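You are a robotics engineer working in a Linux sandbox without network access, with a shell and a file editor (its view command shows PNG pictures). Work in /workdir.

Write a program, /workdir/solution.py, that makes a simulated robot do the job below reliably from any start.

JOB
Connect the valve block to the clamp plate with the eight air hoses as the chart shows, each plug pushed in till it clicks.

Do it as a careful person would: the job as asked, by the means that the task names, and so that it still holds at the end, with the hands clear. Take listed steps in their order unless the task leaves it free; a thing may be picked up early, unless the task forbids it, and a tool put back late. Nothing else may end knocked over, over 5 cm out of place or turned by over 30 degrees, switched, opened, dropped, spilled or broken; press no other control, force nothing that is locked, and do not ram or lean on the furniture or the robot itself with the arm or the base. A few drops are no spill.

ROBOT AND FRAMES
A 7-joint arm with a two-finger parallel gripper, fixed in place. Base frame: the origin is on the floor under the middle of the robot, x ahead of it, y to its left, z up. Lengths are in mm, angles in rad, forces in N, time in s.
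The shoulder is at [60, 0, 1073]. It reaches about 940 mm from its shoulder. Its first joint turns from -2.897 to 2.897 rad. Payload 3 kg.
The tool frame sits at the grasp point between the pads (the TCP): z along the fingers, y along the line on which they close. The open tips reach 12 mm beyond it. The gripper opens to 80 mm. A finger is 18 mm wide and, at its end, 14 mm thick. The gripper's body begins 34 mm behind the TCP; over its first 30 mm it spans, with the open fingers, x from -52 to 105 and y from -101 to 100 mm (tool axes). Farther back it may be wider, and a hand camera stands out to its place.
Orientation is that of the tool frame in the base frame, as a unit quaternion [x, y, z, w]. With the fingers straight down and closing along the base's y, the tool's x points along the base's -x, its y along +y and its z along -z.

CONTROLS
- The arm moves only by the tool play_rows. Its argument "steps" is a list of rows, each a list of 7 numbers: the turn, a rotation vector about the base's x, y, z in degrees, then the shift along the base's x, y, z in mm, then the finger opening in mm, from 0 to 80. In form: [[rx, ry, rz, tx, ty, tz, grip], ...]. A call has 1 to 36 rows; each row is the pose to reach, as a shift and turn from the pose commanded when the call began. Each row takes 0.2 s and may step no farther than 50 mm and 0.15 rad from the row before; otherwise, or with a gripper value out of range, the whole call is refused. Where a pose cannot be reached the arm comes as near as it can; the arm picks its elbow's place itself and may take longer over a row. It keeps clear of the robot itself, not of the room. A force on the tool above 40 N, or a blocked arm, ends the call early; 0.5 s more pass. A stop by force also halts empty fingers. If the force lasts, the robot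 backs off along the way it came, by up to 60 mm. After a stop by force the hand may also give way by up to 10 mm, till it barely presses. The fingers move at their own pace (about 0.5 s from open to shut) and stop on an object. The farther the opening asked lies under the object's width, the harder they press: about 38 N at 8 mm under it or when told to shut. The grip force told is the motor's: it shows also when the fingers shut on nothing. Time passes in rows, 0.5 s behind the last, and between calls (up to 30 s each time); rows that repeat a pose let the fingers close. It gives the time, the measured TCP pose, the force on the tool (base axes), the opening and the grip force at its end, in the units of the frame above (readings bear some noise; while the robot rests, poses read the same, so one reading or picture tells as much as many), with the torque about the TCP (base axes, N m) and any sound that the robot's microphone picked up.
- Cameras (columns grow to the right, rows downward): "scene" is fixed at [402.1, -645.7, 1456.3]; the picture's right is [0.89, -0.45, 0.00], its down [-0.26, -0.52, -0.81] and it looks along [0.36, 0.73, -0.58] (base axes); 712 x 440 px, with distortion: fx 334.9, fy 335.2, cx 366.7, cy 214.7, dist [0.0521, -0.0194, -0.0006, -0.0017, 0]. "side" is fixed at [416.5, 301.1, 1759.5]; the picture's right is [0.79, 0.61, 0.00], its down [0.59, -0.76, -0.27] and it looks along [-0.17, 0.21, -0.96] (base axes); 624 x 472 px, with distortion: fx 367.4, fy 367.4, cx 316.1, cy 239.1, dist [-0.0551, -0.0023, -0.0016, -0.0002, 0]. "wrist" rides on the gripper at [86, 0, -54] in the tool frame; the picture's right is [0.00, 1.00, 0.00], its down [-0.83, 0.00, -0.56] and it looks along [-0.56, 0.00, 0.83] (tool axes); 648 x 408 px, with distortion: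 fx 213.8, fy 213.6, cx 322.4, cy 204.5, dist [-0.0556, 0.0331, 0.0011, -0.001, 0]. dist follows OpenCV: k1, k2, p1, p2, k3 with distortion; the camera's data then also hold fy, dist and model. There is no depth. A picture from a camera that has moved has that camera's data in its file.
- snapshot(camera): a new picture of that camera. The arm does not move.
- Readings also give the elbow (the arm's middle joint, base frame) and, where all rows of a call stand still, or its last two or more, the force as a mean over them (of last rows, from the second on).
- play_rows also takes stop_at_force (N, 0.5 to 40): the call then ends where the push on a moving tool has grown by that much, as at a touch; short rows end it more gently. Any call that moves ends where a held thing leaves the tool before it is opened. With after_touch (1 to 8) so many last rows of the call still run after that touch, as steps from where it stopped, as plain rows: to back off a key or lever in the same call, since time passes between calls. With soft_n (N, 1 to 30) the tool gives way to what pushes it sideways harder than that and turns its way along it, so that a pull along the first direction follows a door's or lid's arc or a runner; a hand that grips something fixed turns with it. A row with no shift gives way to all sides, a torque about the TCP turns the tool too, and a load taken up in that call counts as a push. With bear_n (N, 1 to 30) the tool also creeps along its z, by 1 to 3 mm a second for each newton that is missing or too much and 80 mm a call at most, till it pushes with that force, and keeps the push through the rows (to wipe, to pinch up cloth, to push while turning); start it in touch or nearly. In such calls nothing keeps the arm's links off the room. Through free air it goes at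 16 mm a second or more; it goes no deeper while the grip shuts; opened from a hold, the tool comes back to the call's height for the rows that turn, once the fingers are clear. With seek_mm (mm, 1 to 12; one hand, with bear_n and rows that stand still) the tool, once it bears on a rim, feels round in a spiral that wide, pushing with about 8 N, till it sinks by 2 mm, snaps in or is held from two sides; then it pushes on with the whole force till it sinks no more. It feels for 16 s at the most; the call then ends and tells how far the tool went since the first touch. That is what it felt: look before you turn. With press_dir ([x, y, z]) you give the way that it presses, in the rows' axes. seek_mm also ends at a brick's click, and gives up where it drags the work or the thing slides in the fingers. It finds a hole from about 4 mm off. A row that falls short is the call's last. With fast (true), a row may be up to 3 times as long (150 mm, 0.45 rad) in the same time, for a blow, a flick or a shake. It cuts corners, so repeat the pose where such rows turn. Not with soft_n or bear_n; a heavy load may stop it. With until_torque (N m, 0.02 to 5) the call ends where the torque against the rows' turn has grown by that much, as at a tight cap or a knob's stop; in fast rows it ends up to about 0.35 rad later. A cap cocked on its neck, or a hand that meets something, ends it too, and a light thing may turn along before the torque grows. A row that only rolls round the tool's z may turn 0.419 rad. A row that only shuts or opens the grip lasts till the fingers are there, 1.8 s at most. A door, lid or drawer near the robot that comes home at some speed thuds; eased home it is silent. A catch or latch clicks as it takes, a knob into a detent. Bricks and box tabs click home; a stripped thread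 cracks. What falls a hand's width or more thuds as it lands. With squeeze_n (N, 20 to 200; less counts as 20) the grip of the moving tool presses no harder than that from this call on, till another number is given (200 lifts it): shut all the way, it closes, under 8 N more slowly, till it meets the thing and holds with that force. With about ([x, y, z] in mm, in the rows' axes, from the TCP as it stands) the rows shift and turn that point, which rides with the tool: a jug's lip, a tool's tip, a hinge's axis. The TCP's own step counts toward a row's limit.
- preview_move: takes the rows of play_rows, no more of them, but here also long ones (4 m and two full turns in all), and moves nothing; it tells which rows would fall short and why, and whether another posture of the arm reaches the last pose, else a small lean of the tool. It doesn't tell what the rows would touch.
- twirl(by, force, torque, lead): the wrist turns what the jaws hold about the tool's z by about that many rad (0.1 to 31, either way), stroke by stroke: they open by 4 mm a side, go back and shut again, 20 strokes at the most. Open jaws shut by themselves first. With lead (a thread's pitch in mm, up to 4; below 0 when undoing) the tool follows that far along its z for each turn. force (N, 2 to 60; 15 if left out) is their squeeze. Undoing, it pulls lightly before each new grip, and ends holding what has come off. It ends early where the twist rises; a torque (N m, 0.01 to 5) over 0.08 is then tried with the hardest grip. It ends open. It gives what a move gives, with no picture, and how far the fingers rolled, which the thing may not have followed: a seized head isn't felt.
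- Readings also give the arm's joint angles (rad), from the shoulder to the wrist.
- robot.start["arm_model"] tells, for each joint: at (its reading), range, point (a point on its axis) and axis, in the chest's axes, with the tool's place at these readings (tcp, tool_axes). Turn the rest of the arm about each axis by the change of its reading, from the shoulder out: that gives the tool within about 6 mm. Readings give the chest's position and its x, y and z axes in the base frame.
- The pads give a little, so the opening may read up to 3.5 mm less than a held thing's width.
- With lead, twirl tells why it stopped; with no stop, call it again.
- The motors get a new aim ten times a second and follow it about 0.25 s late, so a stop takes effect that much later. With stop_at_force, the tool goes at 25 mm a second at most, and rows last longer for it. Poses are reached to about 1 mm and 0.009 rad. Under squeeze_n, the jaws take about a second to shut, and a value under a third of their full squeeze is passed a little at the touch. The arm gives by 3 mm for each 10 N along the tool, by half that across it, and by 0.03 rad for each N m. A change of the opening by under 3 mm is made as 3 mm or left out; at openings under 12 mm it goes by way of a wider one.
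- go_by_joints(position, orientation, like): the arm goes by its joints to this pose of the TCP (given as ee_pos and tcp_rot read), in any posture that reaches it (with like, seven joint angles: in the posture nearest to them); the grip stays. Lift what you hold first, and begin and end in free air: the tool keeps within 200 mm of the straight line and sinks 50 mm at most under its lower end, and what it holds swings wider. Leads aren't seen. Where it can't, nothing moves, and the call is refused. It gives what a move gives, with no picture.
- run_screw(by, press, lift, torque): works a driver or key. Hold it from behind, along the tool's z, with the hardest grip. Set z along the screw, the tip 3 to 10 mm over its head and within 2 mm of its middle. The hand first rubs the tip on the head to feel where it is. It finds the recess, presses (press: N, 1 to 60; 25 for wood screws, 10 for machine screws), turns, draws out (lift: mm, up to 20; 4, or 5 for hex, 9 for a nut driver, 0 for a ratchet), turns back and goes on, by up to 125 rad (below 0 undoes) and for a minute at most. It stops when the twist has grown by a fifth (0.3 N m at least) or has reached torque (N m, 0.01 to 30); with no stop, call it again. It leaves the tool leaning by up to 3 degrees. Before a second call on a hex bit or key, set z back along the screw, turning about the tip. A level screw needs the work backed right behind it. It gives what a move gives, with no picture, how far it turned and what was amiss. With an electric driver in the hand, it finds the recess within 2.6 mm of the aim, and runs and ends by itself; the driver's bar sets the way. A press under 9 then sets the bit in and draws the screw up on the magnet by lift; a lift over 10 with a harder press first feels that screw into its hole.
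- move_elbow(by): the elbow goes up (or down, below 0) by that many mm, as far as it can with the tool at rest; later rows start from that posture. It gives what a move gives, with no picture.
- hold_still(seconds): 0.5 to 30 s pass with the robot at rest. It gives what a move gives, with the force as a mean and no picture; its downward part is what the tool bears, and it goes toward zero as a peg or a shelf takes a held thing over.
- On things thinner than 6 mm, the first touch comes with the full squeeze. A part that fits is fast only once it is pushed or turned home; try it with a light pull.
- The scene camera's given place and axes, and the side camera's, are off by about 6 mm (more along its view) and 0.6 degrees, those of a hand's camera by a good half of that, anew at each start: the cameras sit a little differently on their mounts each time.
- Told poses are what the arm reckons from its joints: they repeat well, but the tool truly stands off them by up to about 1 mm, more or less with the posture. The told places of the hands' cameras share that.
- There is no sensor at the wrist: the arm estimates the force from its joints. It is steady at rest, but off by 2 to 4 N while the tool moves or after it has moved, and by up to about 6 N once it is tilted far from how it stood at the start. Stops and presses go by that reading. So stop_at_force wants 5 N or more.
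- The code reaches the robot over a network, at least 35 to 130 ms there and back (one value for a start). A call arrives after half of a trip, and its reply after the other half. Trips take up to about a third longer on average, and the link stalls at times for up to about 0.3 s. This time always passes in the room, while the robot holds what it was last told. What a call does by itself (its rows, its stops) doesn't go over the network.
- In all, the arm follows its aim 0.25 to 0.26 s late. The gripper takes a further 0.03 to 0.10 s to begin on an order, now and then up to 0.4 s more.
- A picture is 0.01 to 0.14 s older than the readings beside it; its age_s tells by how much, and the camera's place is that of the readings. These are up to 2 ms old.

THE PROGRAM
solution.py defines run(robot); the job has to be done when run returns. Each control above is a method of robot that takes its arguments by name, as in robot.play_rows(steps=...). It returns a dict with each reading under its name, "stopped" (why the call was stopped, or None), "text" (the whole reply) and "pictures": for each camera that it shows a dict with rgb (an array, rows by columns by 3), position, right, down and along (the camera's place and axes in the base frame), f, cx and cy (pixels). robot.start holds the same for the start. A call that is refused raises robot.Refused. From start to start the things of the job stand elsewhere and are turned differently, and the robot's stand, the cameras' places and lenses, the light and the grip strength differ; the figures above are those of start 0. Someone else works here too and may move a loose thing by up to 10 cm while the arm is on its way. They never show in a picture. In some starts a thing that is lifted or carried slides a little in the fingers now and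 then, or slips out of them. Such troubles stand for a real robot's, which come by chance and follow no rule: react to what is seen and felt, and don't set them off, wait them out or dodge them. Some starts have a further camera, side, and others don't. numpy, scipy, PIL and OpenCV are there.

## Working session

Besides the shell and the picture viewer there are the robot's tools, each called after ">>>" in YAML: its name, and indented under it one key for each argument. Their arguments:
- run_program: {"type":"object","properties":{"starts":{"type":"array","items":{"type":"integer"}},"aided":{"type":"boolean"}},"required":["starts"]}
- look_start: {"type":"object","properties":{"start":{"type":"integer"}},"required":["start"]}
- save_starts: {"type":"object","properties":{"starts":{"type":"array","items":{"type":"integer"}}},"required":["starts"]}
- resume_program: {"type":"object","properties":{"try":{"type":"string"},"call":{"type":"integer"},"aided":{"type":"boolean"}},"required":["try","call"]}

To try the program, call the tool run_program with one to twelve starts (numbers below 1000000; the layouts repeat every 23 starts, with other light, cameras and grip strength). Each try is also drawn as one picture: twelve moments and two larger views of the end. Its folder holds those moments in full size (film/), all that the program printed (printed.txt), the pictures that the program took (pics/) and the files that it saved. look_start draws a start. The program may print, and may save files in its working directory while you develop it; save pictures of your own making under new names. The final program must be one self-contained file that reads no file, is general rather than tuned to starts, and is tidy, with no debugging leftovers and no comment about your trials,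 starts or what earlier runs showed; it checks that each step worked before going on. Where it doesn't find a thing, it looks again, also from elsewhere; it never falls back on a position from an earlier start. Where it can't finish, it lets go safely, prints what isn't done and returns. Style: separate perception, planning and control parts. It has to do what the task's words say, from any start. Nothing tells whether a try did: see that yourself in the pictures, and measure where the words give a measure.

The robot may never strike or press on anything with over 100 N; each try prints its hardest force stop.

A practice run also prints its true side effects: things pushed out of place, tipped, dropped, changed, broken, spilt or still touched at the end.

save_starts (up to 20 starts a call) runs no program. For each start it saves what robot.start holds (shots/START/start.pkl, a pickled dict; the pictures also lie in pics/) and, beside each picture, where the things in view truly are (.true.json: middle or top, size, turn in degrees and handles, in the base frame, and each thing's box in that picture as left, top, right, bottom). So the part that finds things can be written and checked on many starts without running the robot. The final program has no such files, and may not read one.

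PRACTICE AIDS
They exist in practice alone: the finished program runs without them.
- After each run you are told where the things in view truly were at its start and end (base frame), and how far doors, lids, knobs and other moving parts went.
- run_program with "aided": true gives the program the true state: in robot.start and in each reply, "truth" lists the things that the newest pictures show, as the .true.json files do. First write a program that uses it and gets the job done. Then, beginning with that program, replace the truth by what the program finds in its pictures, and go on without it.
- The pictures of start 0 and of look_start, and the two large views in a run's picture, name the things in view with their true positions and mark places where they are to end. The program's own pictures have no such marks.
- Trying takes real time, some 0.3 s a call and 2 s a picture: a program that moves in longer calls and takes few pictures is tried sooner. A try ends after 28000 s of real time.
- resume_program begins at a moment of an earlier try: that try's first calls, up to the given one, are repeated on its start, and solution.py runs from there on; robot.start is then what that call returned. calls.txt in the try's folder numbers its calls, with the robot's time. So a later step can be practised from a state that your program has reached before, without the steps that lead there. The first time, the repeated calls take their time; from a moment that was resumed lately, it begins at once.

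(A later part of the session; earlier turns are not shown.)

```bash
cd /workdir && wc -l src/*.py && cat mk.py && cat src/00_head.py src/10_view.py src/20_blocks.py
```

```text
   79 src/00_head.py
   74 src/10_view.py
  146 src/20_blocks.py
   64 src/30_chart.py
  225 src/40_plugs.py
  198 src/45_hoses.py
  156 src/50_hand.py
  270 src/55_plan.py
  117 src/60_arm.py
   55 src/70_setup.py
  409 src/80_job.py
 1793 total
import glob,sys
src=''.join(open(f).read() for f in sorted(glob.glob('/workdir/src/*.py')))
for f in sys.argv[1:]: src+='\n\n'+open(f).read()
open('/workdir/solution.py','w').write(src); compile(src,'s','exec'); print(len(src.splitlines()),'lines')
"""Connects a valve block to a clamp plate with eight air hoses, as a chart shows.

Lengths are in mm and angles in degrees unless a name says otherwise. Once the blocks are
found, everything is done in the bench frame: x runs along the row of ports (left to right
as seen from the front), y points into the blocks, z is the height over the table.
"""
import itertools
from dataclasses import dataclass, field, replace
from functools import partial

import cv2
import numpy as np
from scipy import ndimage
from scipy.optimize import least_squares, linear_sum_assignment
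from scipy.spatial import cKDTree
from scipy.spatial.transform import Rotation

BLUE, YELLOW, BRASS = "blue", "yellow", "brass"

# Dimensions of the parts.
PORT_PITCH = 34.0
PORT_HEIGHT = 30.0
PORT_RADIUS = 13.0
BLOCK_HEIGHT = 47.0
BLOCK_DEPTH = 105.0
BLOCK_MARGIN = 22.0        # a block reaches this far beyond its outer ports
FITTINGS_FRONT = 50.0      # solenoids and clamps stand on the blocks from this far back
FITTINGS_HEIGHT = (76.0, 85.0)
HOSE_RADIUS = 3.5
HOSE_LENGTH = 472.0        # between its two plugs
SLEEVE_RADIUS = 7.5
# Places along a plug, from the middle of its coloured sleeve toward its pin.
TAIL_END, SLEEVE_HALF, COLLAR_END, PIN_MIDDLE, PIN_END = -18.0, 10.0, 18.5, 26.0, 30.0


def other_colour(colour):
    return YELLOW if colour == BLUE else BLUE


def unit(vector):
    vector = np.asarray(vector, float)
    return vector / np.linalg.norm(vector, axis=-1, keepdims=True)


def heading(yaw, pitch=0.0):
    """Unit vector with this compass angle and this rise."""
    yaw, pitch = np.radians(yaw), np.radians(pitch)
    return np.array([np.cos(yaw) * np.cos(pitch), np.sin(yaw) * np.cos(pitch), np.sin(pitch)])


def yaw_of(vector):
    return float(np.degrees(np.arctan2(vector[1], vector[0])))


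def wrapped(angle):
    return (angle + 180.0) % 360.0 - 180.0


def turn(axis, angle):
    return Rotation.from_euler(axis, angle, degrees=True)


@dataclass
class Frame:
    """A level frame, given in the robot's base frame."""
    origin: np.ndarray = field(default_factory=lambda: np.zeros(3))
    yaw: float = 0.0

    @property
    def rotation(self):
        return turn("z", self.yaw)

    def to_base(self, points):
        return self.rotation.apply(points) + self.origin

    def from_base(self, points):
        return self.rotation.inv().apply(np.asarray(points, float) - self.origin)


# ======================================================================================
# Perception: pictures
# ======================================================================================

class View:
    """A wrist picture with its colour maps and its camera, placed in a frame.

    mount corrects the camera's told place: a shift and a small turn (rad), in camera axes.
    """

    def __init__(self, picture, frame=None, mount=np.zeros(6)):
        self.picture = picture
        self.focal = np.array([picture["f"], picture.get("fy", picture["f"])], float)
        self.centre = np.array([picture["cx"], picture["cy"]], float)
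        self.distortion = np.array(picture.get("dist", np.zeros(5)), float)
        self.place(frame or Frame(), mount)
        self._split_colours(np.asarray(picture["rgb"], np.float32)[..., :3])

    def place(self, frame, mount):
        told = Rotation.from_matrix(np.transpose([self.picture[k] for k in ("right", "down", "along")]))
        self.position = frame.from_base(np.asarray(self.picture["position"]) + told.apply(mount[:3]))
        self.axes = (frame.rotation.inv() * told * Rotation.from_rotvec(mount[3:])).as_matrix()

    def _split_colours(self, rgb):
        """Maps of how yellow (brass too), how blue, how brassy and how light each pixel is."""
        rgb = cv2.GaussianBlur(rgb, (0, 0), 0.5)
        pixels = rgb[::3, ::3].reshape(-1, 3) + 1.0
        plain = pixels[np.ptp(pixels, axis=1) < 0.35 * pixels.max(axis=1)]
        red, green, blue = np.moveaxis(rgb / np.median(plain, axis=0).astype(np.float32), -1, 0)
        total = red + green + blue + 0.15
        warm = (red + green - 2 * blue) / total
        reddish = np.maximum(2 * (red - green) / total - 0.33 * np.maximum(warm, 0) - 0.02, 0)
        self.tint = {YELLOW: np.clip((warm - 3 * reddish) / 0.7, 0, 1), BLUE: np.clip(-warm / 0.58, 0, 1)}
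        hue = cv2.GaussianBlur(red - green, (0, 0), 0.6) / np.maximum(cv2.GaussianBlur(red - blue, (0, 0), 0.6), 0.05)
        usual_hue = np.median(np.r_[hue[self.tint[YELLOW] > 0.6], np.full(50, 0.265)])
        self.tint[BRASS] = np.clip((hue - np.float32(usual_hue)) / 0.05, 0, 1) * self.tint[YELLOW]
        self.light = (total - 0.15) / 3
        self.rgb = np.dstack([red, green, blue])

    def project(self, points):
        local = (np.asarray(points, float) - self.position) @ self.axes
        depth = np.maximum(local[..., 2], 1e-3)
        x, y = np.clip(local[..., 0] / depth, -3, 3), np.clip(local[..., 1] / depth, -3, 3)
        k1, k2, p1, p2, k3 = self.distortion
        r2 = x * x + y * y
        held = np.minimum(r2, 4.0)
        gain = 1 + held * (k1 + held * (k2 + held * k3))
        bent = np.stack([x * gain + 2 * p1 * x * y + p2 * (r2 + 2 * x * x),
                         y * gain + p1 * (r2 + 2 * y * y) + 2 * p2 * x * y], axis=-1)
        return bent * self.focal + self.centre

    def rays(self, pixels):
        bent = (np.asarray(pixels, float).reshape(-1, 1, 2) - self.centre) / self.focal
        flat = cv2.undistortPointsIter(bent, np.eye(3), self.distortion, None, None,
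                                       (cv2.TERM_CRITERIA_COUNT, 20, 0)).reshape(-1, 2)
        return unit(np.c_[flat, np.ones(len(flat))] @ self.axes.T)

    def on_level(self, pixels, z):
        rays = self.rays(pixels)
        return self.position + rays * ((z - self.position[2]) / np.minimum(rays[:, 2:], -0.02))

    def sample(self, image, points):
        """Values of one of this view's maps where the points (rows x columns x 3) appear."""
        pixels = self.project(points).astype(np.float32)
        return cv2.remap(image, pixels[..., 0], pixels[..., 1], cv2.INTER_LINEAR)

    def shows(self, points, margin=4):
        pixels = self.project(points)
        size = np.array(self.light.shape[::-1])
        return np.all((pixels > margin) & (pixels < size - 1 - margin), axis=-1)

    def shows_openly(self, points):
        """Whether the points are in the part of the picture that the fingers never cover."""
        return self.shows(points) & (self.project(points)[..., 1] < self.centre[1] + 0.26 * self.focal[1])
# ======================================================================================
# Perception: the two blocks
# ======================================================================================

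def port_colour(index):
    return YELLOW if index % 2 else BLUE


@dataclass
class Block:
    """A row of eight ports: the place of the first, and the direction of the row."""
    first: np.ndarray
    yaw: float

    def port(self, index):
        return self.first + heading(self.yaw) * PORT_PITCH * index

    @property
    def inward(self):
        return heading(self.yaw + 90)

    def local(self, points):
        """Places along the row and into the block, from the first port."""
        return (np.asarray(points)[..., :2] - self.first[:2]) @ np.array([heading(self.yaw), self.inward])[:, :2].T

    def covers(self, points, margin=0.0):
        along, into = np.moveaxis(self.local(points), -1, 0)
        return ((np.abs(along - 3.5 * PORT_PITCH) < 3.5 * PORT_PITCH + BLOCK_MARGIN + margin)
                & (into > -margin) & (into < BLOCK_DEPTH + margin))


def round_blobs(mask):
    """Middles of the compact patches of a mask."""
    count, labels, stats, middles = cv2.connectedComponentsWithStats(mask.astype(np.uint8))
    found = []
    for label in range(1, count):
        left, top, width, height, area = stats[label]
        if 8 <= area <= 3000:
            rows, columns = np.nonzero(labels[top:top + height, left:left + width] == label)
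            narrow, wide = np.sqrt(np.linalg.eigvalsh(np.cov(rows, columns)) + 0.1)
            if wide < 4.5 * narrow and area > 0.55 * 4 * np.pi * wide * narrow:
                found.append(middles[label])
    return np.reshape(found, (-1, 2))


def find_port_rows(view):
    """Rows of alternating blue and yellow discs; their known pitch tells how far off they are."""
    blobs = round_blobs(view.tint[YELLOW] > 0.45)
    if len(blobs) < 3:
        return []
    points = view.on_level(blobs, view.position[2] - 300.0)
    signed = cv2.GaussianBlur(view.tint[YELLOW] - view.tint[BLUE], (0, 0), 1.0)
    signs = np.tile([-1, 1], 4)[:, None]
    rows = []
    for (a, b), second in itertools.product(itertools.permutations(points, 2), (1, 3, 5)):
        step = (b - a) / 2
        pitch = np.linalg.norm(step)
        if not 12 < pitch < 90 or np.cross(step, view.position - a)[2] > 0:
            continue
        ports = a + np.outer(np.arange(8) - second, step)
        misses = np.linalg.norm(ports[1::2, None] - points, axis=2)
        matched = misses.min(axis=1) < 0.25 * pitch
        if matched.sum() < 3:
            continue
        slope, first = np.polyfit(np.arange(1, 8, 2)[matched], points[misses.argmin(axis=1)[matched]], 1)
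        ports = first + np.outer(np.arange(8), slope)
        colours = (view.sample(signed, ports[:, None] + np.outer([-0.2, 0.2], slope)) * signs).mean(axis=1)
        if np.sort(colours)[1] > 0.2 and colours.min() > -0.1:
            scale = PORT_PITCH / np.linalg.norm(slope)
            block = Block(view.position + (first - view.position) * scale, yaw_of(slope))
            rows.append((matched.sum() + colours.mean(), block))
    distinct = []
    for _, block in sorted(rows, key=lambda row: -row[0]):
        if all(np.linalg.norm(block.port(4) - other.port(4)) > 7 * PORT_PITCH for other in distinct):
            distinct.append(block)
    return distinct


def find_blocks(view):
    """The valve block (the light one) and the clamp plate, or None."""
    def lightness(block):
        top = [[block.port(i) + block.inward * depth + [0, 0, BLOCK_HEIGHT - PORT_HEIGHT]
                for i in range(8)] for depth in (5, 15, 25)]
        return np.median(view.sample(view.light, np.array(top)))

    for a, b in itertools.combinations(find_port_rows(view), 2):
        if abs(wrapped(a.yaw - b.yaw)) < 30 and abs(a.first[2] - b.first[2]) < 40:
            return sorted((a, b), key=lightness, reverse=True)
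    return None


def locate_ports(view, block, reach):
    """Pixels of the block's port centres, sought within reach of where they are expected."""
    cell, half = 0.5, 16.0
    ticks = np.arange(-half, half + 0.1, cell)
    radius = np.hypot(*np.meshgrid(ticks, ticks))
    ring = (np.clip(PORT_RADIUS + 0.5 - radius, 0, 1) * np.clip(radius - 3, 0, 1)).astype(np.float32)
    ticks = np.arange(-half - reach, half + reach + 0.1, cell)
    plane = np.array([heading(block.yaw), [0, 0, 1]])
    window = np.stack(np.meshgrid(ticks, ticks), axis=-1) @ plane
    found = {}
    for index in range(8):
        points = block.port(index) + window
        if not view.shows(points).all():
            continue
        fit = cv2.matchTemplate(view.sample(view.tint[port_colour(index)], points), ring, cv2.TM_CCOEFF_NORMED)
        _, best, _, (x, y) = cv2.minMaxLoc(fit)
        if best > 0.8 and 0 < min(x, y) and max(x, y) < len(fit) - 1:
            peak = [x + peak_offset(fit[y, x - 1:x + 2]), y + peak_offset(fit[y - 1:y + 2, x])]
            found[index] = view.project(block.port(index) + (np.array(peak) * cell - reach) @ plane)
    return found


def peak_offset(values):
    before, top, after = values
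    return 0.5 * (before - after) / min(before - 2 * top + after, -1e-9)


def calibrate(views, blocks):
    """Fits the blocks (base frame) and the camera's mounting error to all views at once.

    Gives the blocks, the mount, and the smaller of the blocks' counts of well fitting sightings.
    """
    def unpack(x):
        return [Block(np.r_[x[k:k + 2], x[6]], x[k + 2]) for k in (7, 10)]

    def errors(x, sightings):
        fitted = unpack(x)
        for view in views:
            view.place(Frame(), np.r_[x[:3], np.radians(x[3:6])])
        return [view.project(fitted[b].port(index)) - pixel for view, b, index, pixel in sightings]

    def residuals(x, sightings):
        return np.r_[np.ravel(errors(x, sightings)) / 0.3, x[:3] / 4.0, x[3:6] / 0.4, (x[6:] - start[6:]) / 50.0]

    x = start = np.r_[np.zeros(6), (blocks[0].first[2] + blocks[1].first[2]) / 2,
                      blocks[0].first[:2], blocks[0].yaw, blocks[1].first[:2], blocks[1].yaw]
    for reach in (16, 8, 4):
        errors(x, [])
        sightings = [(view, b, index, pixel) for view in views for b, block in enumerate(unpack(x))
                     for index, pixel in locate_ports(view, block, reach).items()]
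        x = least_squares(residuals, x, args=(sightings,), loss="soft_l1").x
    good = [b for (_, b, _, _), error in zip(sightings, errors(x, sightings)) if np.hypot(*error) < 1.0]
    return unpack(x), np.r_[x[:3], np.radians(x[3:6])], min(good.count(0), good.count(1))
```

```bash
cd /workdir && cat src/30_chart.py src/40_plugs.py
```

```text
# ======================================================================================
# Perception: the chart
# ======================================================================================

# Strokes of the signs that end the chart's labels, in a box from -1 to 1 (y downward).
CLAMP_SIGNS = [
    [[(-1, 1), (0, -1), (1, 1)], [(-0.7, 0.45), (0.7, 0.45)]],
    [[(-0.9, 0), (0.5, 0), (0.85, -0.5), (0.4, -1), (-0.9, -1), (-0.9, 1), (0.5, 1), (1, 0.5), (0.5, 0)]],
    [[(1, -0.6), (0.3, -1), (-0.5, -0.9), (-1, -0.3), (-1, 0.3), (-0.5, 0.9), (0.3, 1), (1, 0.6)]],
    [[(-0.9, -1), (0.3, -1), (1, -0.4), (1, 0.4), (0.3, 1), (-0.9, 1), (-0.9, -1)]]]
VALVE_SIGNS = [
    [[(-0.8, -0.6), (0.1, -1), (0.1, 1)], [(-0.8, 1), (0.9, 1)]],
    [[(-0.8, -0.6), (-0.3, -1), (0.4, -1), (0.8, -0.5), (0.5, -0.1), (-0.8, 0.8), (-0.8, 1), (0.9, 1)]],
    [[(-0.8, -0.7), (0, -1), (0.7, -0.7), (0.6, -0.2), (-0.1, 0), (0.7, 0.2), (0.8, 0.7), (0, 1), (-0.8, 0.7)]],
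    [[(0.5, 1), (0.5, -1), (-0.9, 0.5), (1, 0.5)]]]


def draw_sign(strokes, half_size):
    canvas = np.zeros((64, 56), np.float32)
    lines = [np.int32(np.array(stroke) * half_size + [28, 32]) for stroke in strokes]
    return cv2.GaussianBlur(cv2.polylines(canvas, lines, False, 1.0, 7), (0, 0), 3.0)


def chart_bars(view):
    """End pixels (valve end first) of the chart's yellow lines, from the top row down."""
    count, labels, stats, _ = cv2.connectedComponentsWithStats((view.tint[YELLOW] > 0.4).astype(np.uint8))
    bars = []
    for label in range(1, count):
        if stats[label, 2] > 35 and stats[label, 3] < 0.25 * stats[label, 2]:
            rows, columns = np.nonzero(labels == label)
            ends = np.array([columns.max() + 0.5, columns.min() - 0.5])
            bars.append(np.c_[ends, np.polyval(np.polyfit(columns, rows, 1), ends)])
    return sorted(bars, key=lambda bar: -bar[0, 1])


def read_chart(view):
    """For each valve the number of its clamp (A is 0), or None if the chart isn't read surely."""
    line_ends = np.array([[x, 36.0 * row] for row in range(4) for x in (0.0, 100.0)])
    for bars in itertools.combinations(chart_bars(view), 4):
        rays = view.rays(np.reshape(bars, (-1, 2))) @ view.axes
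        flat = rays[:, :2] / rays[:, 2:]
        plane, _ = cv2.findHomography(line_ends, flat)
        if plane is None or np.abs(cv2.perspectiveTransform(line_ends[None], plane) - flat).max() > 0.012:
            continue

        def read_column(x, signs, half_size):
            fits = np.zeros((4, 4))
            for row in range(4):
                grid = np.stack(np.meshgrid(x + np.arange(-11, 11, 0.25),
                                            36 * row - 7 + np.arange(-11, 11, 0.25)), axis=-1)
                seen = np.dstack([cv2.perspectiveTransform(grid, plane), np.ones(grid.shape[:2])])
                ink = -view.sample(view.light, seen @ view.axes.T + view.position)
                fits[row] = [cv2.matchTemplate(ink, draw_sign(sign, half_size), cv2.TM_CCOEFF_NORMED).max()
                             for sign in signs]
            order = linear_sum_assignment(-fits)[1]
            sure = fits[range(4), order].min() > 0.8 and (fits.argmax(axis=1) == order).sum() >= 3
            return order if sure else None

        valves, clamps = read_column(-10.0, VALVE_SIGNS, (15, 19)), read_column(165.5, CLAMP_SIGNS, (15, 17))
        if valves is not None and clamps is not None:
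            return [int(clamp) for _, clamp in sorted(zip(valves, clamps))]
    return None


# ======================================================================================
# Perception: plugs
# ======================================================================================

@dataclass
class Plug:
    """The middle of a plug's sleeve, the way its pin points, and how well it was seen (0 to 1)."""
    colour: str
    place: np.ndarray
    yaw: float
    pitch: float = 0.0
    match: float = 0.0

    @property
    def axis(self):
        return heading(self.yaw, self.pitch)

    @property
    def weakness(self):
        """How far the match falls short of what a plug in plain view gives."""
        return max((0.84 if self.colour == BLUE else 0.76) - self.match, 0.0)

    def at(self, along):
        return self.place + np.multiply.outer(along, self.axis)

    def shifted(self, offset):
        return replace(self, place=self.place + offset)

    def is_near(self, other, distance):
        return self.colour == other.colour and np.linalg.norm((self.place - other.place)[:2]) < distance

    def swivelled(self, yaw, pitch):
        """The plug turned about its pin to point another way."""
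        return replace(self, place=self.at(PIN_MIDDLE) - heading(yaw, pitch) * PIN_MIDDLE, yaw=yaw, pitch=pitch)

    def seen_at_height(self, view, z):
        """The plug moved along a view's line of sight to another height."""
        sight = self.place - view.position
        return self.shifted(sight * (z - self.place[2]) / sight[2])


# A plug from back to front: start, end, radius, and whether that part is coloured or brass.
PLUG_PARTS = [(-40.0, TAIL_END, HOSE_RADIUS, 1, 0), (TAIL_END, -14.0, 3.4, 0, 1), (-14.0, -SLEEVE_HALF, 4.3, 0, 1),
              (-SLEEVE_HALF, -8.5, 6.15, 1, 0), (-8.5, 9.45, 7.45, 1, 0), (9.45, 13.5, 6.9, 0, 1),
              (13.5, 17.9, 6.3, 0, 1), (17.9, PIN_END, 3.0, 0, 0)]
PATCH_ALONG, PATCH_ACROSS = np.meshgrid(np.arange(-32.0, 34.1), np.arange(-12.0, 12.1))


def plug_patch(plug, view):
    """A grid of points in the plane through the plug's axis that faces the camera."""
    across = unit(np.cross(plug.axis, plug.place - view.position))
    return plug.at(PATCH_ALONG) + PATCH_ACROSS[..., None] * across


def plug_maps(plug, view):
    return view.tint[plug.colour], view.tint[BRASS if plug.colour == YELLOW else YELLOW]


def expected_patches(plug, view):
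    """How the patch should look in the plug's two maps, and how much each cell counts."""
    coloured, brass, body = np.zeros((3,) + PATCH_ALONG.shape)
    sight = plug.place - view.position
    lengthwise = sight @ plug.axis
    sideways = max(np.linalg.norm(np.cross(sight, plug.axis)), 0.3 * abs(lengthwise))
    for start, end, radius, is_coloured, is_brass in PLUG_PARTS[::-1 if lengthwise > 0 else 1]:
        bulge = np.sqrt(np.maximum(radius ** 2 - PATCH_ACROSS ** 2, 0)) / sideways
        inside = np.minimum(PATCH_ALONG - start + bulge * abs(lengthwise + start),
                            end - PATCH_ALONG + bulge * abs(lengthwise + end))
        cover = np.clip(inside + 0.5, 0, 1) * np.clip(radius - np.abs(PATCH_ACROSS) + 0.5, 0, 1)
        coloured += cover * (max(is_coloured, is_brass * (plug.colour == YELLOW)) - coloured)
        brass += cover * (0.75 * is_brass - brass)
        body = np.maximum(body, cover)
    blur = 0.3 + 0.9 * np.linalg.norm(sight) / view.focal[0]
    expected = [cv2.GaussianBlur(patch, (0, 0), blur) for patch in (coloured, brass)]
    if plug.colour == BLUE:        # blue and brass cancel where they blur into each other
        expected = np.maximum([expected[0] - 2.5 * expected[1], expected[1] - 0.4 * expected[0]], 0)
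    near = np.clip(3 * cv2.GaussianBlur(body, (0, 0), 1.5 + blur), 0, 1)
    return np.array(expected), np.array([near, 0.8 * cv2.GaussianBlur(body, (0, 0), blur)])


def seen_patches(plug, view):
    points = plug_patch(plug, view)
    return np.array([view.sample(image, points) for image in plug_maps(plug, view)])


def plug_match(plug, view, model=None):
    """Correlation of what is seen with what is expected."""
    expected, weights = model or expected_patches(plug, view)
    a, b = (weights * (patch - np.average(patch, axis=(1, 2), weights=weights ** 2)[:, None, None])
            for patch in (expected, seen_patches(plug, view)))
    ab, aa, bb = np.sum([a * b, a * a, b * b], axis=(2, 3))
    return float(np.mean(ab / np.sqrt(aa * (bb + 2.0))))


def fit_plug(plug, views, leeway=(20.0, 20.0, 0.01, 20.0, 0.01), rounds=2):
    """The pose that best explains the views.

    leeway tells how far the truth may be from the given plug: along it, across it, upward,
    in yaw and in pitch.
    """
    views = [view for view in views if view.shows(plug.at([TAIL_END, COLLAR_END])).all()]
    if not views:
        return replace(plug, match=0.0)
    leeway = np.array(leeway)
    free = np.flatnonzero(leeway > 0.05)
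    level = np.array([heading(plug.yaw), heading(plug.yaw + 90), [0, 0, 1]])

    def moved(x):
        return replace(plug, place=plug.place + x[:3] @ level, yaw=plug.yaw + x[3], pitch=plug.pitch + x[4])

    def misfit(x):
        return np.concatenate([(weights * (seen_patches(moved(x), view) - expected)).ravel()
                               for view, (expected, weights) in zip(views, models)])

    x = np.zeros(5)
    for _ in range(rounds):
        models = [expected_patches(moved(x), view) for view in views]
        for _ in range(5):
            errors = misfit(x)
            slopes = np.array([misfit(x + step) - misfit(x - step) for step in 0.5 * np.eye(5)[free]])
            trusted = slopes / (1 + (errors / 0.4) ** 2)
            stiffness = 1.0 / leeway[free] ** 2
            step = np.linalg.solve(trusted @ slopes.T + np.diag(stiffness + 0.01),
                                   -trusted @ errors - stiffness * x[free])
            x[free] += np.clip(step, -4, 4)
            if np.abs(step).max() < 0.05:
                break
    found = moved(x)
    return replace(found, match=float(np.mean([plug_match(found, view) for view in views])))


def level_grid(xs, ys, z):
    x, y = np.meshgrid(xs, ys)
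    return np.dstack([x, y, np.full_like(x, z)])


def lack_of_hose(plug, view):
    """What to take off a plug's match because no hose is seen to leave its tail."""
    fan = np.array([heading(plug.yaw + 180.0 + swing) for swing in np.arange(-24.0, 25.0, 4.0)])
    points = plug.at(TAIL_END) + np.arange(4.0, 50.0, 3.0)[:, None, None] * fan
    own, other = (view.sample(view.tint[colour], points) for colour in (plug.colour, other_colour(plug.colour)))
    seen = np.where(view.shows_openly(points), np.minimum(own + 0.5 * other, 0.7), 0.6)
    return 0.6 * max(0.6 - float(seen.mean(axis=0).max()), 0.0)


def sleeve_seeds(view, grid, colour):
    """The cells of a 1 mm grid where a colour is wider than a hose."""
    mask = (view.sample(view.tint[colour], grid) > 0.55).astype(np.uint8)
    depth = cv2.GaussianBlur(cv2.distanceTransform(mask, cv2.DIST_L2, 5), (0, 0), 1.5)
    peaks = np.argwhere((depth == ndimage.maximum_filter(depth, 7)) & (depth > 3.9) & (depth < 14))
    seeds = []
    for cell in sorted(map(tuple, peaks), key=lambda peak: -depth[peak]):
        if all(np.linalg.norm(grid[cell] - seed) > 8 for seed in seeds):
            seeds.append(grid[cell])
            if depth[cell] > 9.3:          # sleeves that touch
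                seeds += [grid[cell] + heading(yaw) * SLEEVE_RADIUS for yaw in range(30, 360, 60)]
    return seeds[:50]


def find_plugs(view, grid, colours=(BLUE, YELLOW)):
    """The plugs that lie within a grid, the surest first."""
    found = []
    for colour in colours:
        for seed in sleeve_seeds(view, grid, colour):
            guesses = []
            for yaw in np.arange(0.0, 360.0, 18.0):
                plug = Plug(colour, seed, yaw)
                model, lack = expected_patches(plug, view), lack_of_hose(plug, view)
                for shift in (-9.0, -4.5, 0.0, 4.5):
                    guess = replace(plug, place=plug.at(shift))
                    guesses.append(replace(guess, match=plug_match(guess, view, model) - lack))
            best = max(guesses, key=lambda guess: guess.match)
            if best.match > 0.3:
                plug = fit_plug(best, [view])
                found.append(replace(plug, match=plug.match - lack_of_hose(plug, view)))
    distinct = []
    for plug in sorted(found, key=lambda plug: -plug.match):
        if not any(plug.is_near(other, 12.0) for other in distinct):
            distinct.append(plug)
    return distinct


def find_again(guess, overview, close):
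    """The plug of an overview as a close view shows it, at the height where the two agree, or None."""
    ticks = np.arange(-36.0, 36.0)
    grid = level_grid(guess.place[0] + ticks, guess.place[1] + ticks, guess.place[2])
    options = []
    for seen in find_plugs(close, grid, [guess.colour]) + [fit_plug(guess, [close])]:
        if seen.match > 0.55 and abs(wrapped(seen.yaw - guess.yaw)) < 35.0:
            for z in (SLEEVE_RADIUS, 15.0, 25.0):
                lifted = seen.seen_at_height(close, z)
                miss = np.linalg.norm(lifted.place - guess.seen_at_height(overview, z).place)
                options.append((miss + 0.2 * z - 10.0 * seen.match, miss, lifted))
    _, miss, plug = min(options, key=lambda option: option[0], default=(0.0, np.inf, None))
    return plug if miss < 12.0 else None


def looks_seated(seated, view):
    """Whether a view shows a plug as deep in its port as the given one."""
    seen = fit_plug(seated, [view], (8.0, 1.5, 0.01, 3.0, 0.01))
    return seen.match > 0.5 and (seated.place - seen.place) @ seated.axis < 2.3


def measure_plug(plug, above, oblique):
    """The full pose of a plug that was found in the view from above."""
    guesses = [replace(plug.seen_at_height(above, z), pitch=pitch)
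               for z in np.arange(SLEEVE_RADIUS, 34.0, 3.0) for pitch in (0.0, -12.0, 12.0)]
    guess = max(guesses, key=lambda guess: plug_match(guess, oblique))
    plug = fit_plug(guess, [above, oblique], (10.0, 10.0, 8.0, 10.0, 15.0), rounds=3)
    if plug.place[2] < SLEEVE_RADIUS + 2.2 and abs(plug.pitch) < 2.0:
        return replace(plug.seen_at_height(above, SLEEVE_RADIUS), pitch=0.0)
    plug = plug.seen_at_height(above, max(plug.place[2] - 0.5, SLEEVE_RADIUS))
    return plug if plug.match > 0.74 else replace(plug, pitch=0.0)      # partly covered plugs only seem tilted


def hose_offset(view, colour, place, yaw):
    """How far to the left of a place the middle of the nearest hose is seen."""
    offsets = np.arange(-16.0, 16.1, 0.5)
    grid = place + np.arange(-8.0, 8.1, 2.0)[:, None, None] * heading(yaw) + offsets[:, None] * heading(yaw + 90)
    profile = view.sample(view.tint[colour], grid).mean(axis=0)
    fit = ndimage.gaussian_filter1d(profile, 4.0)
    best = (fit - 0.003 * offsets ** 2).argmax()
    return float(offsets[best]) if fit[best] > 0.4 else 0.0
```

```bash
cd /workdir && cat src/45_hoses.py src/50_hand.py
```

```text
# ======================================================================================
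# Perception: which plugs share a hose
# ======================================================================================

TRACE_STEPS = 79
TRACE_STEP = HOSE_LENGTH / TRACE_STEPS
TRACE_SLACK = 5            # steps by which a hose may seem longer or shorter than it is
# Costs are counted in steps of a course on which no hose is seen.
HIDDEN_PLUG, HIDDEN_HOSE = 48.0, 93.0


class Trace:
    """All likely courses of the hose that leaves a plug, found by a beam search in one view."""

    def __init__(self, plug, view, steps=TRACE_STEPS + TRACE_SLACK):
        own = cv2.GaussianBlur(view.tint[plug.colour], (0, 0), 0.8)
        other = view.tint[other_colour(plug.colour)]
        lack = np.clip(1 - 1.1 * own, 0, 1) * (1 - 0.7 * ndimage.maximum_filter(other, 5))
        bends = np.radians([-14.0, -6.0, 0.0, 6.0, 14.0])
        tail = plug.at(TAIL_END)
        points, angles, costs, curls = tail[None], np.radians([plug.yaw + 180.0]), np.zeros(1), np.zeros(1)
        self.layers = [(points, angles, costs, np.zeros(1, int))]
        for step in range(1, steps + 1):
            parents = np.repeat(np.arange(len(costs)), len(bends))
            bend = np.tile(bends, len(costs))
            angles, curls = angles[parents] + bend, 0.7 * curls[parents] + 0.3 * np.degrees(bend)
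            points = points[parents] + TRACE_STEP * np.c_[np.cos(angles), np.sin(angles), 0 * angles]
            points[:, 2] = HOSE_RADIUS + (tail[2] - HOSE_RADIUS) * np.exp(-(step * TRACE_STEP / 80.0) ** 2)
            gaps = np.where(view.shows(points), view.sample(lack, points[None])[0], 0.6)
            kinks = (bend / np.radians(20.0)) ** 2 + (np.maximum(np.abs(curls) - 6.0, 0.0) / 3.0) ** 2
            costs = costs[parents] + gaps + kinks
            order = np.argsort(costs)
            cells = np.round(np.c_[points[order, :2] / [2.5, 2.5], angles[order] / np.radians(7.0)]) @ [1e6, 1e3, 1]
            keep = order[np.sort(np.unique(cells, return_index=True)[1])[:1500]]
            points, angles, costs, curls = points[keep], angles[keep], costs[keep], curls[keep]
            self.layers.append((points, angles, costs, parents[keep]))

    def course(self, step, index):
        points = []
        for layer in self.layers[step::-1]:
            points.append(layer[0][index])
            index = layer[3][index]
        return np.array(points[::-1])

    def toward(self, plug):
        """Cost and course of the best way to another plug."""
        options = []
        for step in range(TRACE_STEPS - TRACE_SLACK, TRACE_STEPS + TRACE_SLACK + 1):
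            points, angles, costs, _ = self.layers[step]
            miss = np.linalg.norm(points[:, :2] - plug.at(TAIL_END)[:2], axis=1)
            total = (costs + (miss / 5.0) ** 2 + (wrapped(np.degrees(angles) - plug.yaw) / 20.0) ** 2
                     + 0.25 * (step - TRACE_STEPS) ** 2)
            options.append((total.min(), step, total.argmin()))
        cost, step, index = min(options)
        return cost, self.course(step, index)

    def open_ended(self):
        """Cost and course of the greater part of the hose, wherever it goes on to."""
        return 2 * self.layers[TRACE_STEPS // 2][2][0], self.course(3 * TRACE_STEPS // 4, 0)


@dataclass
class Hose:
    """A hose that is not fully connected: its loose plugs, and the port that holds its other
    plug, if any. Of a stray hose only one plug is in view, be it loose or in the port.
    The course begins at the first plug. Any other reading of the picture costs margin more."""
    colour: str
    plugs: list
    course: np.ndarray
    port: tuple = None
    stray: bool = False
    margin: float = 0.0

    @property
    def doubt(self):
        return float(np.exp(-self.margin / 3.0))

    def course_from(self, plug):
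        return self.course if plug is self.plugs[0] else self.course[::-1]


def former_hose(plug, hoses):
    """The hose of an earlier survey that had a plug just where this one lies."""
    for hose in hoses:
        for old in hose.plugs:
            if old.is_near(plug, 7.0) and abs(wrapped(old.yaw - plug.yaw)) < 15:
                return hose
    return None


def hose_options(view, plugs, anchors, earlier):
    """Each hose that there may be: what it costs to believe in it, its ends, and the hose."""
    traces = [Trace(plug, view) for plug in plugs]
    surprise = [100.0 * plug.weakness for plug in plugs]
    owners = [former_hose(plug, earlier) for plug in plugs]
    bonds = [min(0.7 * owner.margin, 25.0) if owner else 0.0 for owner in owners]
    for i, plug in enumerate(plugs):
        cost, course = traces[i].open_ended()
        hidden = HIDDEN_PLUG - 15.0 * bool(owners[i] and owners[i].stray)
        yield cost + surprise[i] + hidden, {i}, Hose(plug.colour, [plug], course, stray=True)
        for j in range(i):
            cost, course = traces[i].toward(plugs[j])
            cost = min(cost, traces[j].toward(plug)[0] + 5.0) + min(bonds[i], bonds[j]) * (owners[i] is not owners[j])
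            yield cost + surprise[i] + surprise[j], {i, j}, Hose(plug.colour, [plug, plugs[j]], course)
    for port, seated in anchors.items():
        trace = Trace(seated, view)
        cost, course = trace.open_ended()
        hidden = HIDDEN_PLUG - 10.0 * any(hose.stray and hose.port == port for hose in earlier)
        yield min(cost, 25.0) + hidden, {port}, Hose(seated.colour, [seated], course, port, stray=True)
        for i, plug in enumerate(plugs):
            cost, course = trace.toward(plug)
            course = course[::-1] if cost < 50.0 else traces[i].open_ended()[1]
            torn = bonds[i] if owners[i] and owners[i].port != port else 0.0
            yield min(cost, 50.0) + surprise[i] + torn, {i, port}, Hose(plug.colour, [plug], course, port)


def pair_plugs(view, plugs, anchors, count, earlier):
    """Sorts plugs of one colour into count hoses.

    anchors maps each port that holds one end of a hose to the plug in it. A hose with both
    plugs hidden is left out.
    """
    options = [option for option in hose_options(view, plugs, anchors, earlier) if option[0] < HIDDEN_HOSE]

    def choices(start, used, loose):
        yield []
        for k in range(start, len(options)):
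            _, ends, hose = options[k]
            if not ends & used and (hose.port or loose):
                for rest in choices(k + 1, used | ends, loose - (hose.port is None)):
                    yield [options[k]] + rest

    def total(choice):
        return sum(cost - HIDDEN_HOSE for cost, _, _ in choice)

    ranked = sorted(choices(0, set(), count - len(anchors)), key=total)
    for _, ends, hose in ranked[0]:
        rival = next(choice for choice in ranked if all(ends != other for _, other, _ in choice))
        hose.margin = total(rival) - total(ranked[0])
    return [hose for _, _, hose in ranked[0]]


def clutter(views, points):
    """Whether a hose or plug is seen at the points, by the first view that shows each."""
    taken = np.zeros(points.shape[:2], bool)
    for view in views[::-1]:
        tinted = np.maximum(view.sample(view.tint[BLUE], points), view.sample(view.tint[YELLOW], points)) > 0.45
        taken = np.where(view.shows_openly(points), tinted, taken)
    return taken


class Surroundings:
    """How much room there is on either side of a plug and the hose behind it.

    Stations are counted from the middle of the sleeve toward the pin, so the hose has negative ones.
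    """

    def __init__(self, plug, course, views, others):
        self.plug = plug
        line = np.vstack([plug.at([PIN_END + 10.0, TAIL_END]), course[2:]])
        along = PIN_END + 10.0 - np.r_[0, np.cumsum(np.linalg.norm(np.diff(line, axis=0), axis=1))]
        self.stations = np.arange(PIN_END + 10.0, max(along[-1], -370.0), -2.0)
        self.points = np.column_stack([np.interp(-self.stations, -along, column) for column in line.T])
        forward = -ndimage.gaussian_filter1d(self.points, 3.0, axis=0, order=1, mode="nearest")
        self.yaws = np.degrees(np.arctan2(forward[:, 1], forward[:, 0]))
        self.radii = np.where((self.stations > -SLEEVE_HALF - 3) & (self.stations < COLLAR_END + 3),
                              SLEEVE_RADIUS, np.where(self.stations > TAIL_END - 2, 4.5, HOSE_RADIUS))
        left = unit(np.cross([0, 0, 1], forward))
        offsets = np.arange(-45.0, 45.1, 0.5)
        grid = self.points[:, None] + offsets[:, None] * left[:, None]
        taken = clutter(views, grid)
        bulky = np.zeros_like(taken)
        for other in others:
            for station, radius in ((-5.0, 7.5), (3.0, 7.5), (11.0, 7.5), (21.0, 3.0), (27.0, 3.0)):
                bulky |= np.linalg.norm((grid - other.at(station))[..., :2], axis=-1) < radius
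        if plug.place[2] > SLEEVE_RADIUS + 3.0 and plug.match > 0.74:      # hoses under it aren't in the way
            taken &= (self.stations < TAIL_END)[:, None]
        beside = np.abs(offsets) > self.radii[:, None] + 2.0
        self.room, self.room_over_hoses = (
            np.column_stack([np.where(blocked & beside & (side * offsets > 0), np.abs(offsets), 45.0).min(axis=1)
                             for side in (1, -1)]) for blocked in (taken & (grid[..., 1] < -4.0) | bulky, bulky))

    def at(self, station):
        """Place, direction and radius there."""
        here = np.abs(self.stations - station).argmin()
        return self.points[here], self.yaws[here], self.radii[np.abs(self.stations - station) <= 5.0].max()

    def gaps(self, station, over_hoses=False):
        """The gaps for a finger on the left and on the right."""
        room = self.room_over_hoses if over_hoses else self.room
        return room[np.abs(self.stations - station) <= 10.0].min(axis=0) - self.at(station)[2]

    def is_crossed(self, start, end):
        """Whether something may lie across between two stations."""
        span = (self.stations >= start) & (self.stations <= end)
        return (self.room[span] - self.radii[span, None]).min(axis=0).max() < 4.0


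# ======================================================================================
# Planning: where the hand can go
# ======================================================================================

TIP_REACH = 12.0           # the finger tips reach this far beyond the TCP
FINGER_HALF_WIDTH = 9.0
FINGER_THICKNESS = 13.0
CAMERA_IN_TOOL = np.array([86.0, 0.0, -54.0])


@dataclass
class Pose:
    """A pose of the tool. With no pitch and roll the fingers point straight down and close
    across the direction yaw, with the camera behind them. Pitch leans the hand backward,
    roll leans it to the right."""
    place: np.ndarray
    yaw: float
    pitch: float = 0.0
    roll: float = 0.0

    def __post_init__(self):
        self.place = np.array(self.place, float)

    @property
    def rotation(self):
        return turn("z", self.yaw) * turn("x", self.roll) * turn("y", 180.0 - self.pitch)

    def shifted(self, offset):
        return replace(self, place=self.place + offset)

    def at_height(self, z):
        return replace(self, place=np.r_[self.place[:2], z])

    def between(self, other, share):
        return Pose(*(a + (b - a) * share for a, b in zip(vars(self).values(), vars(other).values())))


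def camera_pose(place, yaw, pitch):
    """The pose of the tool that puts its camera at a place."""
    pose = Pose(place, yaw, pitch)
    return pose.shifted(-pose.rotation.apply(CAMERA_IN_TOOL))


# The underside of the gripper's body and of its camera, in the tool frame.
HAND_POINTS = np.array([[x, y, -34.0] for x in (-32, -16, 0, 16, 32) for y in np.linspace(-101, 101, 21)]
                       + [[x, y, -42.0] for x in (-52, 75, 105) for y in (-16, 16)])


def finger_corners(opening):
    half = opening / 2 + FINGER_THICKNESS
    return np.array([[x, y, z] for x in (-FINGER_HALF_WIDTH, FINGER_HALF_WIDTH) for y in (-half, half)
                     for z in (TIP_REACH, -30.0)])


def tip_drop(pose, opening):
    """How far the lowest corner of the fingers lies under the TCP."""
    return -pose.rotation.apply(finger_corners(opening))[:, 2].min()


class Bench:
    """The two blocks, the ports that hold a plug, and the arm's shoulder.

    A port is a pair: block number, place in its row.
    """

    def __init__(self, blocks, shoulder):
        self.blocks, self.shoulder, self.leans = blocks, shoulder, {}
        self.seated = set()

    def seated_plug(self, port, short_by=0.0):
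        block = self.blocks[port[0]]
        return Plug(port_colour(port[1]), block.port(port[1]) - block.inward * (COLLAR_END + short_by), block.yaw + 90)

    def stretch(self, pose):
        """Distance from the shoulder to the wrist; the straight arm spans 719."""
        along = pose.rotation.apply([0, 0, 1])
        flange = pose.place - 207.0 * along - self.shoulder
        return float(np.hypot(flange @ along, np.linalg.norm(np.cross(flange, along)) - 88.0))

    def reaches(self, pose, limit=708.0):
        twist = wrapped(pose.yaw - yaw_of(pose.place - self.shoulder) - 45.0)
        return 180.0 < self.stretch(pose) < limit and abs(twist) < 150.0

    def cramp(self, pose):
        """By how much the wrist is nearer to the robot's body than it can freely move."""
        flange = pose.place + pose.rotation.apply([0, 0, -207.0]) - self.shoulder
        return max(295.0 - float(np.linalg.norm(flange[:2])), 0.0)

    def floor(self, points, margin):
        """The height of the blocks under the points."""
        floor = np.zeros(len(points))
        for block, fittings in zip(self.blocks, FITTINGS_HEIGHT):
            over = block.covers(points, margin)
            floor[over] = np.where(block.local(points[over])[:, 1] > FITTINGS_FRONT - margin, fittings, BLOCK_HEIGHT)
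        return floor

    def headroom(self, pose):
        """How far the gripper's body stays over the blocks, and over plugs lying on the table."""
        points = pose.place + pose.rotation.apply(HAND_POINTS)
        return float((points[:, 2] - np.maximum(self.floor(points, 4.0), 2 * SLEEVE_RADIUS)).min())

    def fingers_clear(self, pose, opening, margin=1.0):
        """Whether the fingers stay off the blocks and off the plugs that are in them."""
        corners = pose.place + pose.rotation.apply(finger_corners(opening))
        floor = self.floor(corners, margin)
        if np.any((floor > 0) & (corners[:, 2] < floor + margin)):
            return False
        for port in self.seated:
            local = pose.rotation.inv().apply(self.seated_plug(port).at(np.arange(-24.0, 19.0, 6.0)) - pose.place)
            reach = np.array([FINGER_HALF_WIDTH, opening / 2 + FINGER_THICKNESS]) + SLEEVE_RADIUS + margin
            if np.any(np.all(np.abs(local[:, :2]) < reach, axis=1) & (local[:, 2] < TIP_REACH + SLEEVE_RADIUS)):
                return False
        return True

    def allows(self, pose, opening):
        return self.reaches(pose) and self.headroom(pose) > 2.5 and self.fingers_clear(pose, opening)

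    def lean_at(self, port):
        """The least pitch and roll with which the arm reaches a port."""
        plug = self.seated_plug(port)

        def cost(lean):
            pose = Pose(plug.at(1.0), plug.yaw, *lean)
            pose = pose.shifted(pose.rotation.apply([0, 0, -8.0]))
            return (lean[0] + 1.2 * abs(lean[1]) + 0.06 * max(self.stretch(pose) - 696.0, 0) ** 2
                    + 10.0 * max(-self.headroom(pose), 0))

        if port not in self.leans:
            self.leans[port] = min(itertools.product(np.arange(0.0, 20.1, 2.0), np.arange(-20.0, 20.1, 2.0)), key=cost)
        return self.leans[port]

    def view_of_port(self, port):
        """A pose from which the camera sees how deep the plugs round a port sit."""
        plug = self.seated_plug(port)
        poses = [Pose(plug.at(-back), plug.yaw, pitch).at_height(115.0) for back, pitch in ((7, 4), (18, 10), (30, 16))]
        return next((pose for pose in poses if self.reaches(pose)), poses[-1])

    def suits_looking(self, pose):
        return self.reaches(pose, 700.0) and not self.cramp(pose) and self.fingers_clear(pose, 50.0, 15.0)

    def view_from_above(self, plug):
        """A pose from which the camera looks down on a plug."""
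        poses = [camera_pose(np.r_[plug.at(-back)[:2], height], plug.yaw + swing, pitch)
                 for swing in (0, 45, -45, 90, -90, 180) for height in (170.0, 195.0)
                 for pitch, back in ((-15, 25.0), (-5, 35.0), (5, 55.0))]
        return next(filter(self.suits_looking, poses), poses[3])

    def second_view(self, plug, first):
        """A pose from which the camera sees a plug from behind, or else from beside the first pose."""
        behind = Pose(plug.place, plug.yaw).at_height(plug.place[2] + 68.0)
        if self.allows(behind, 50.0) and not self.cramp(behind):
            return behind
        poses = [first.shifted(heading(yaw) * 50.0) for yaw in (-90, 0, 180, 90)]
        return next(filter(self.suits_looking, poses), poses[0])
```

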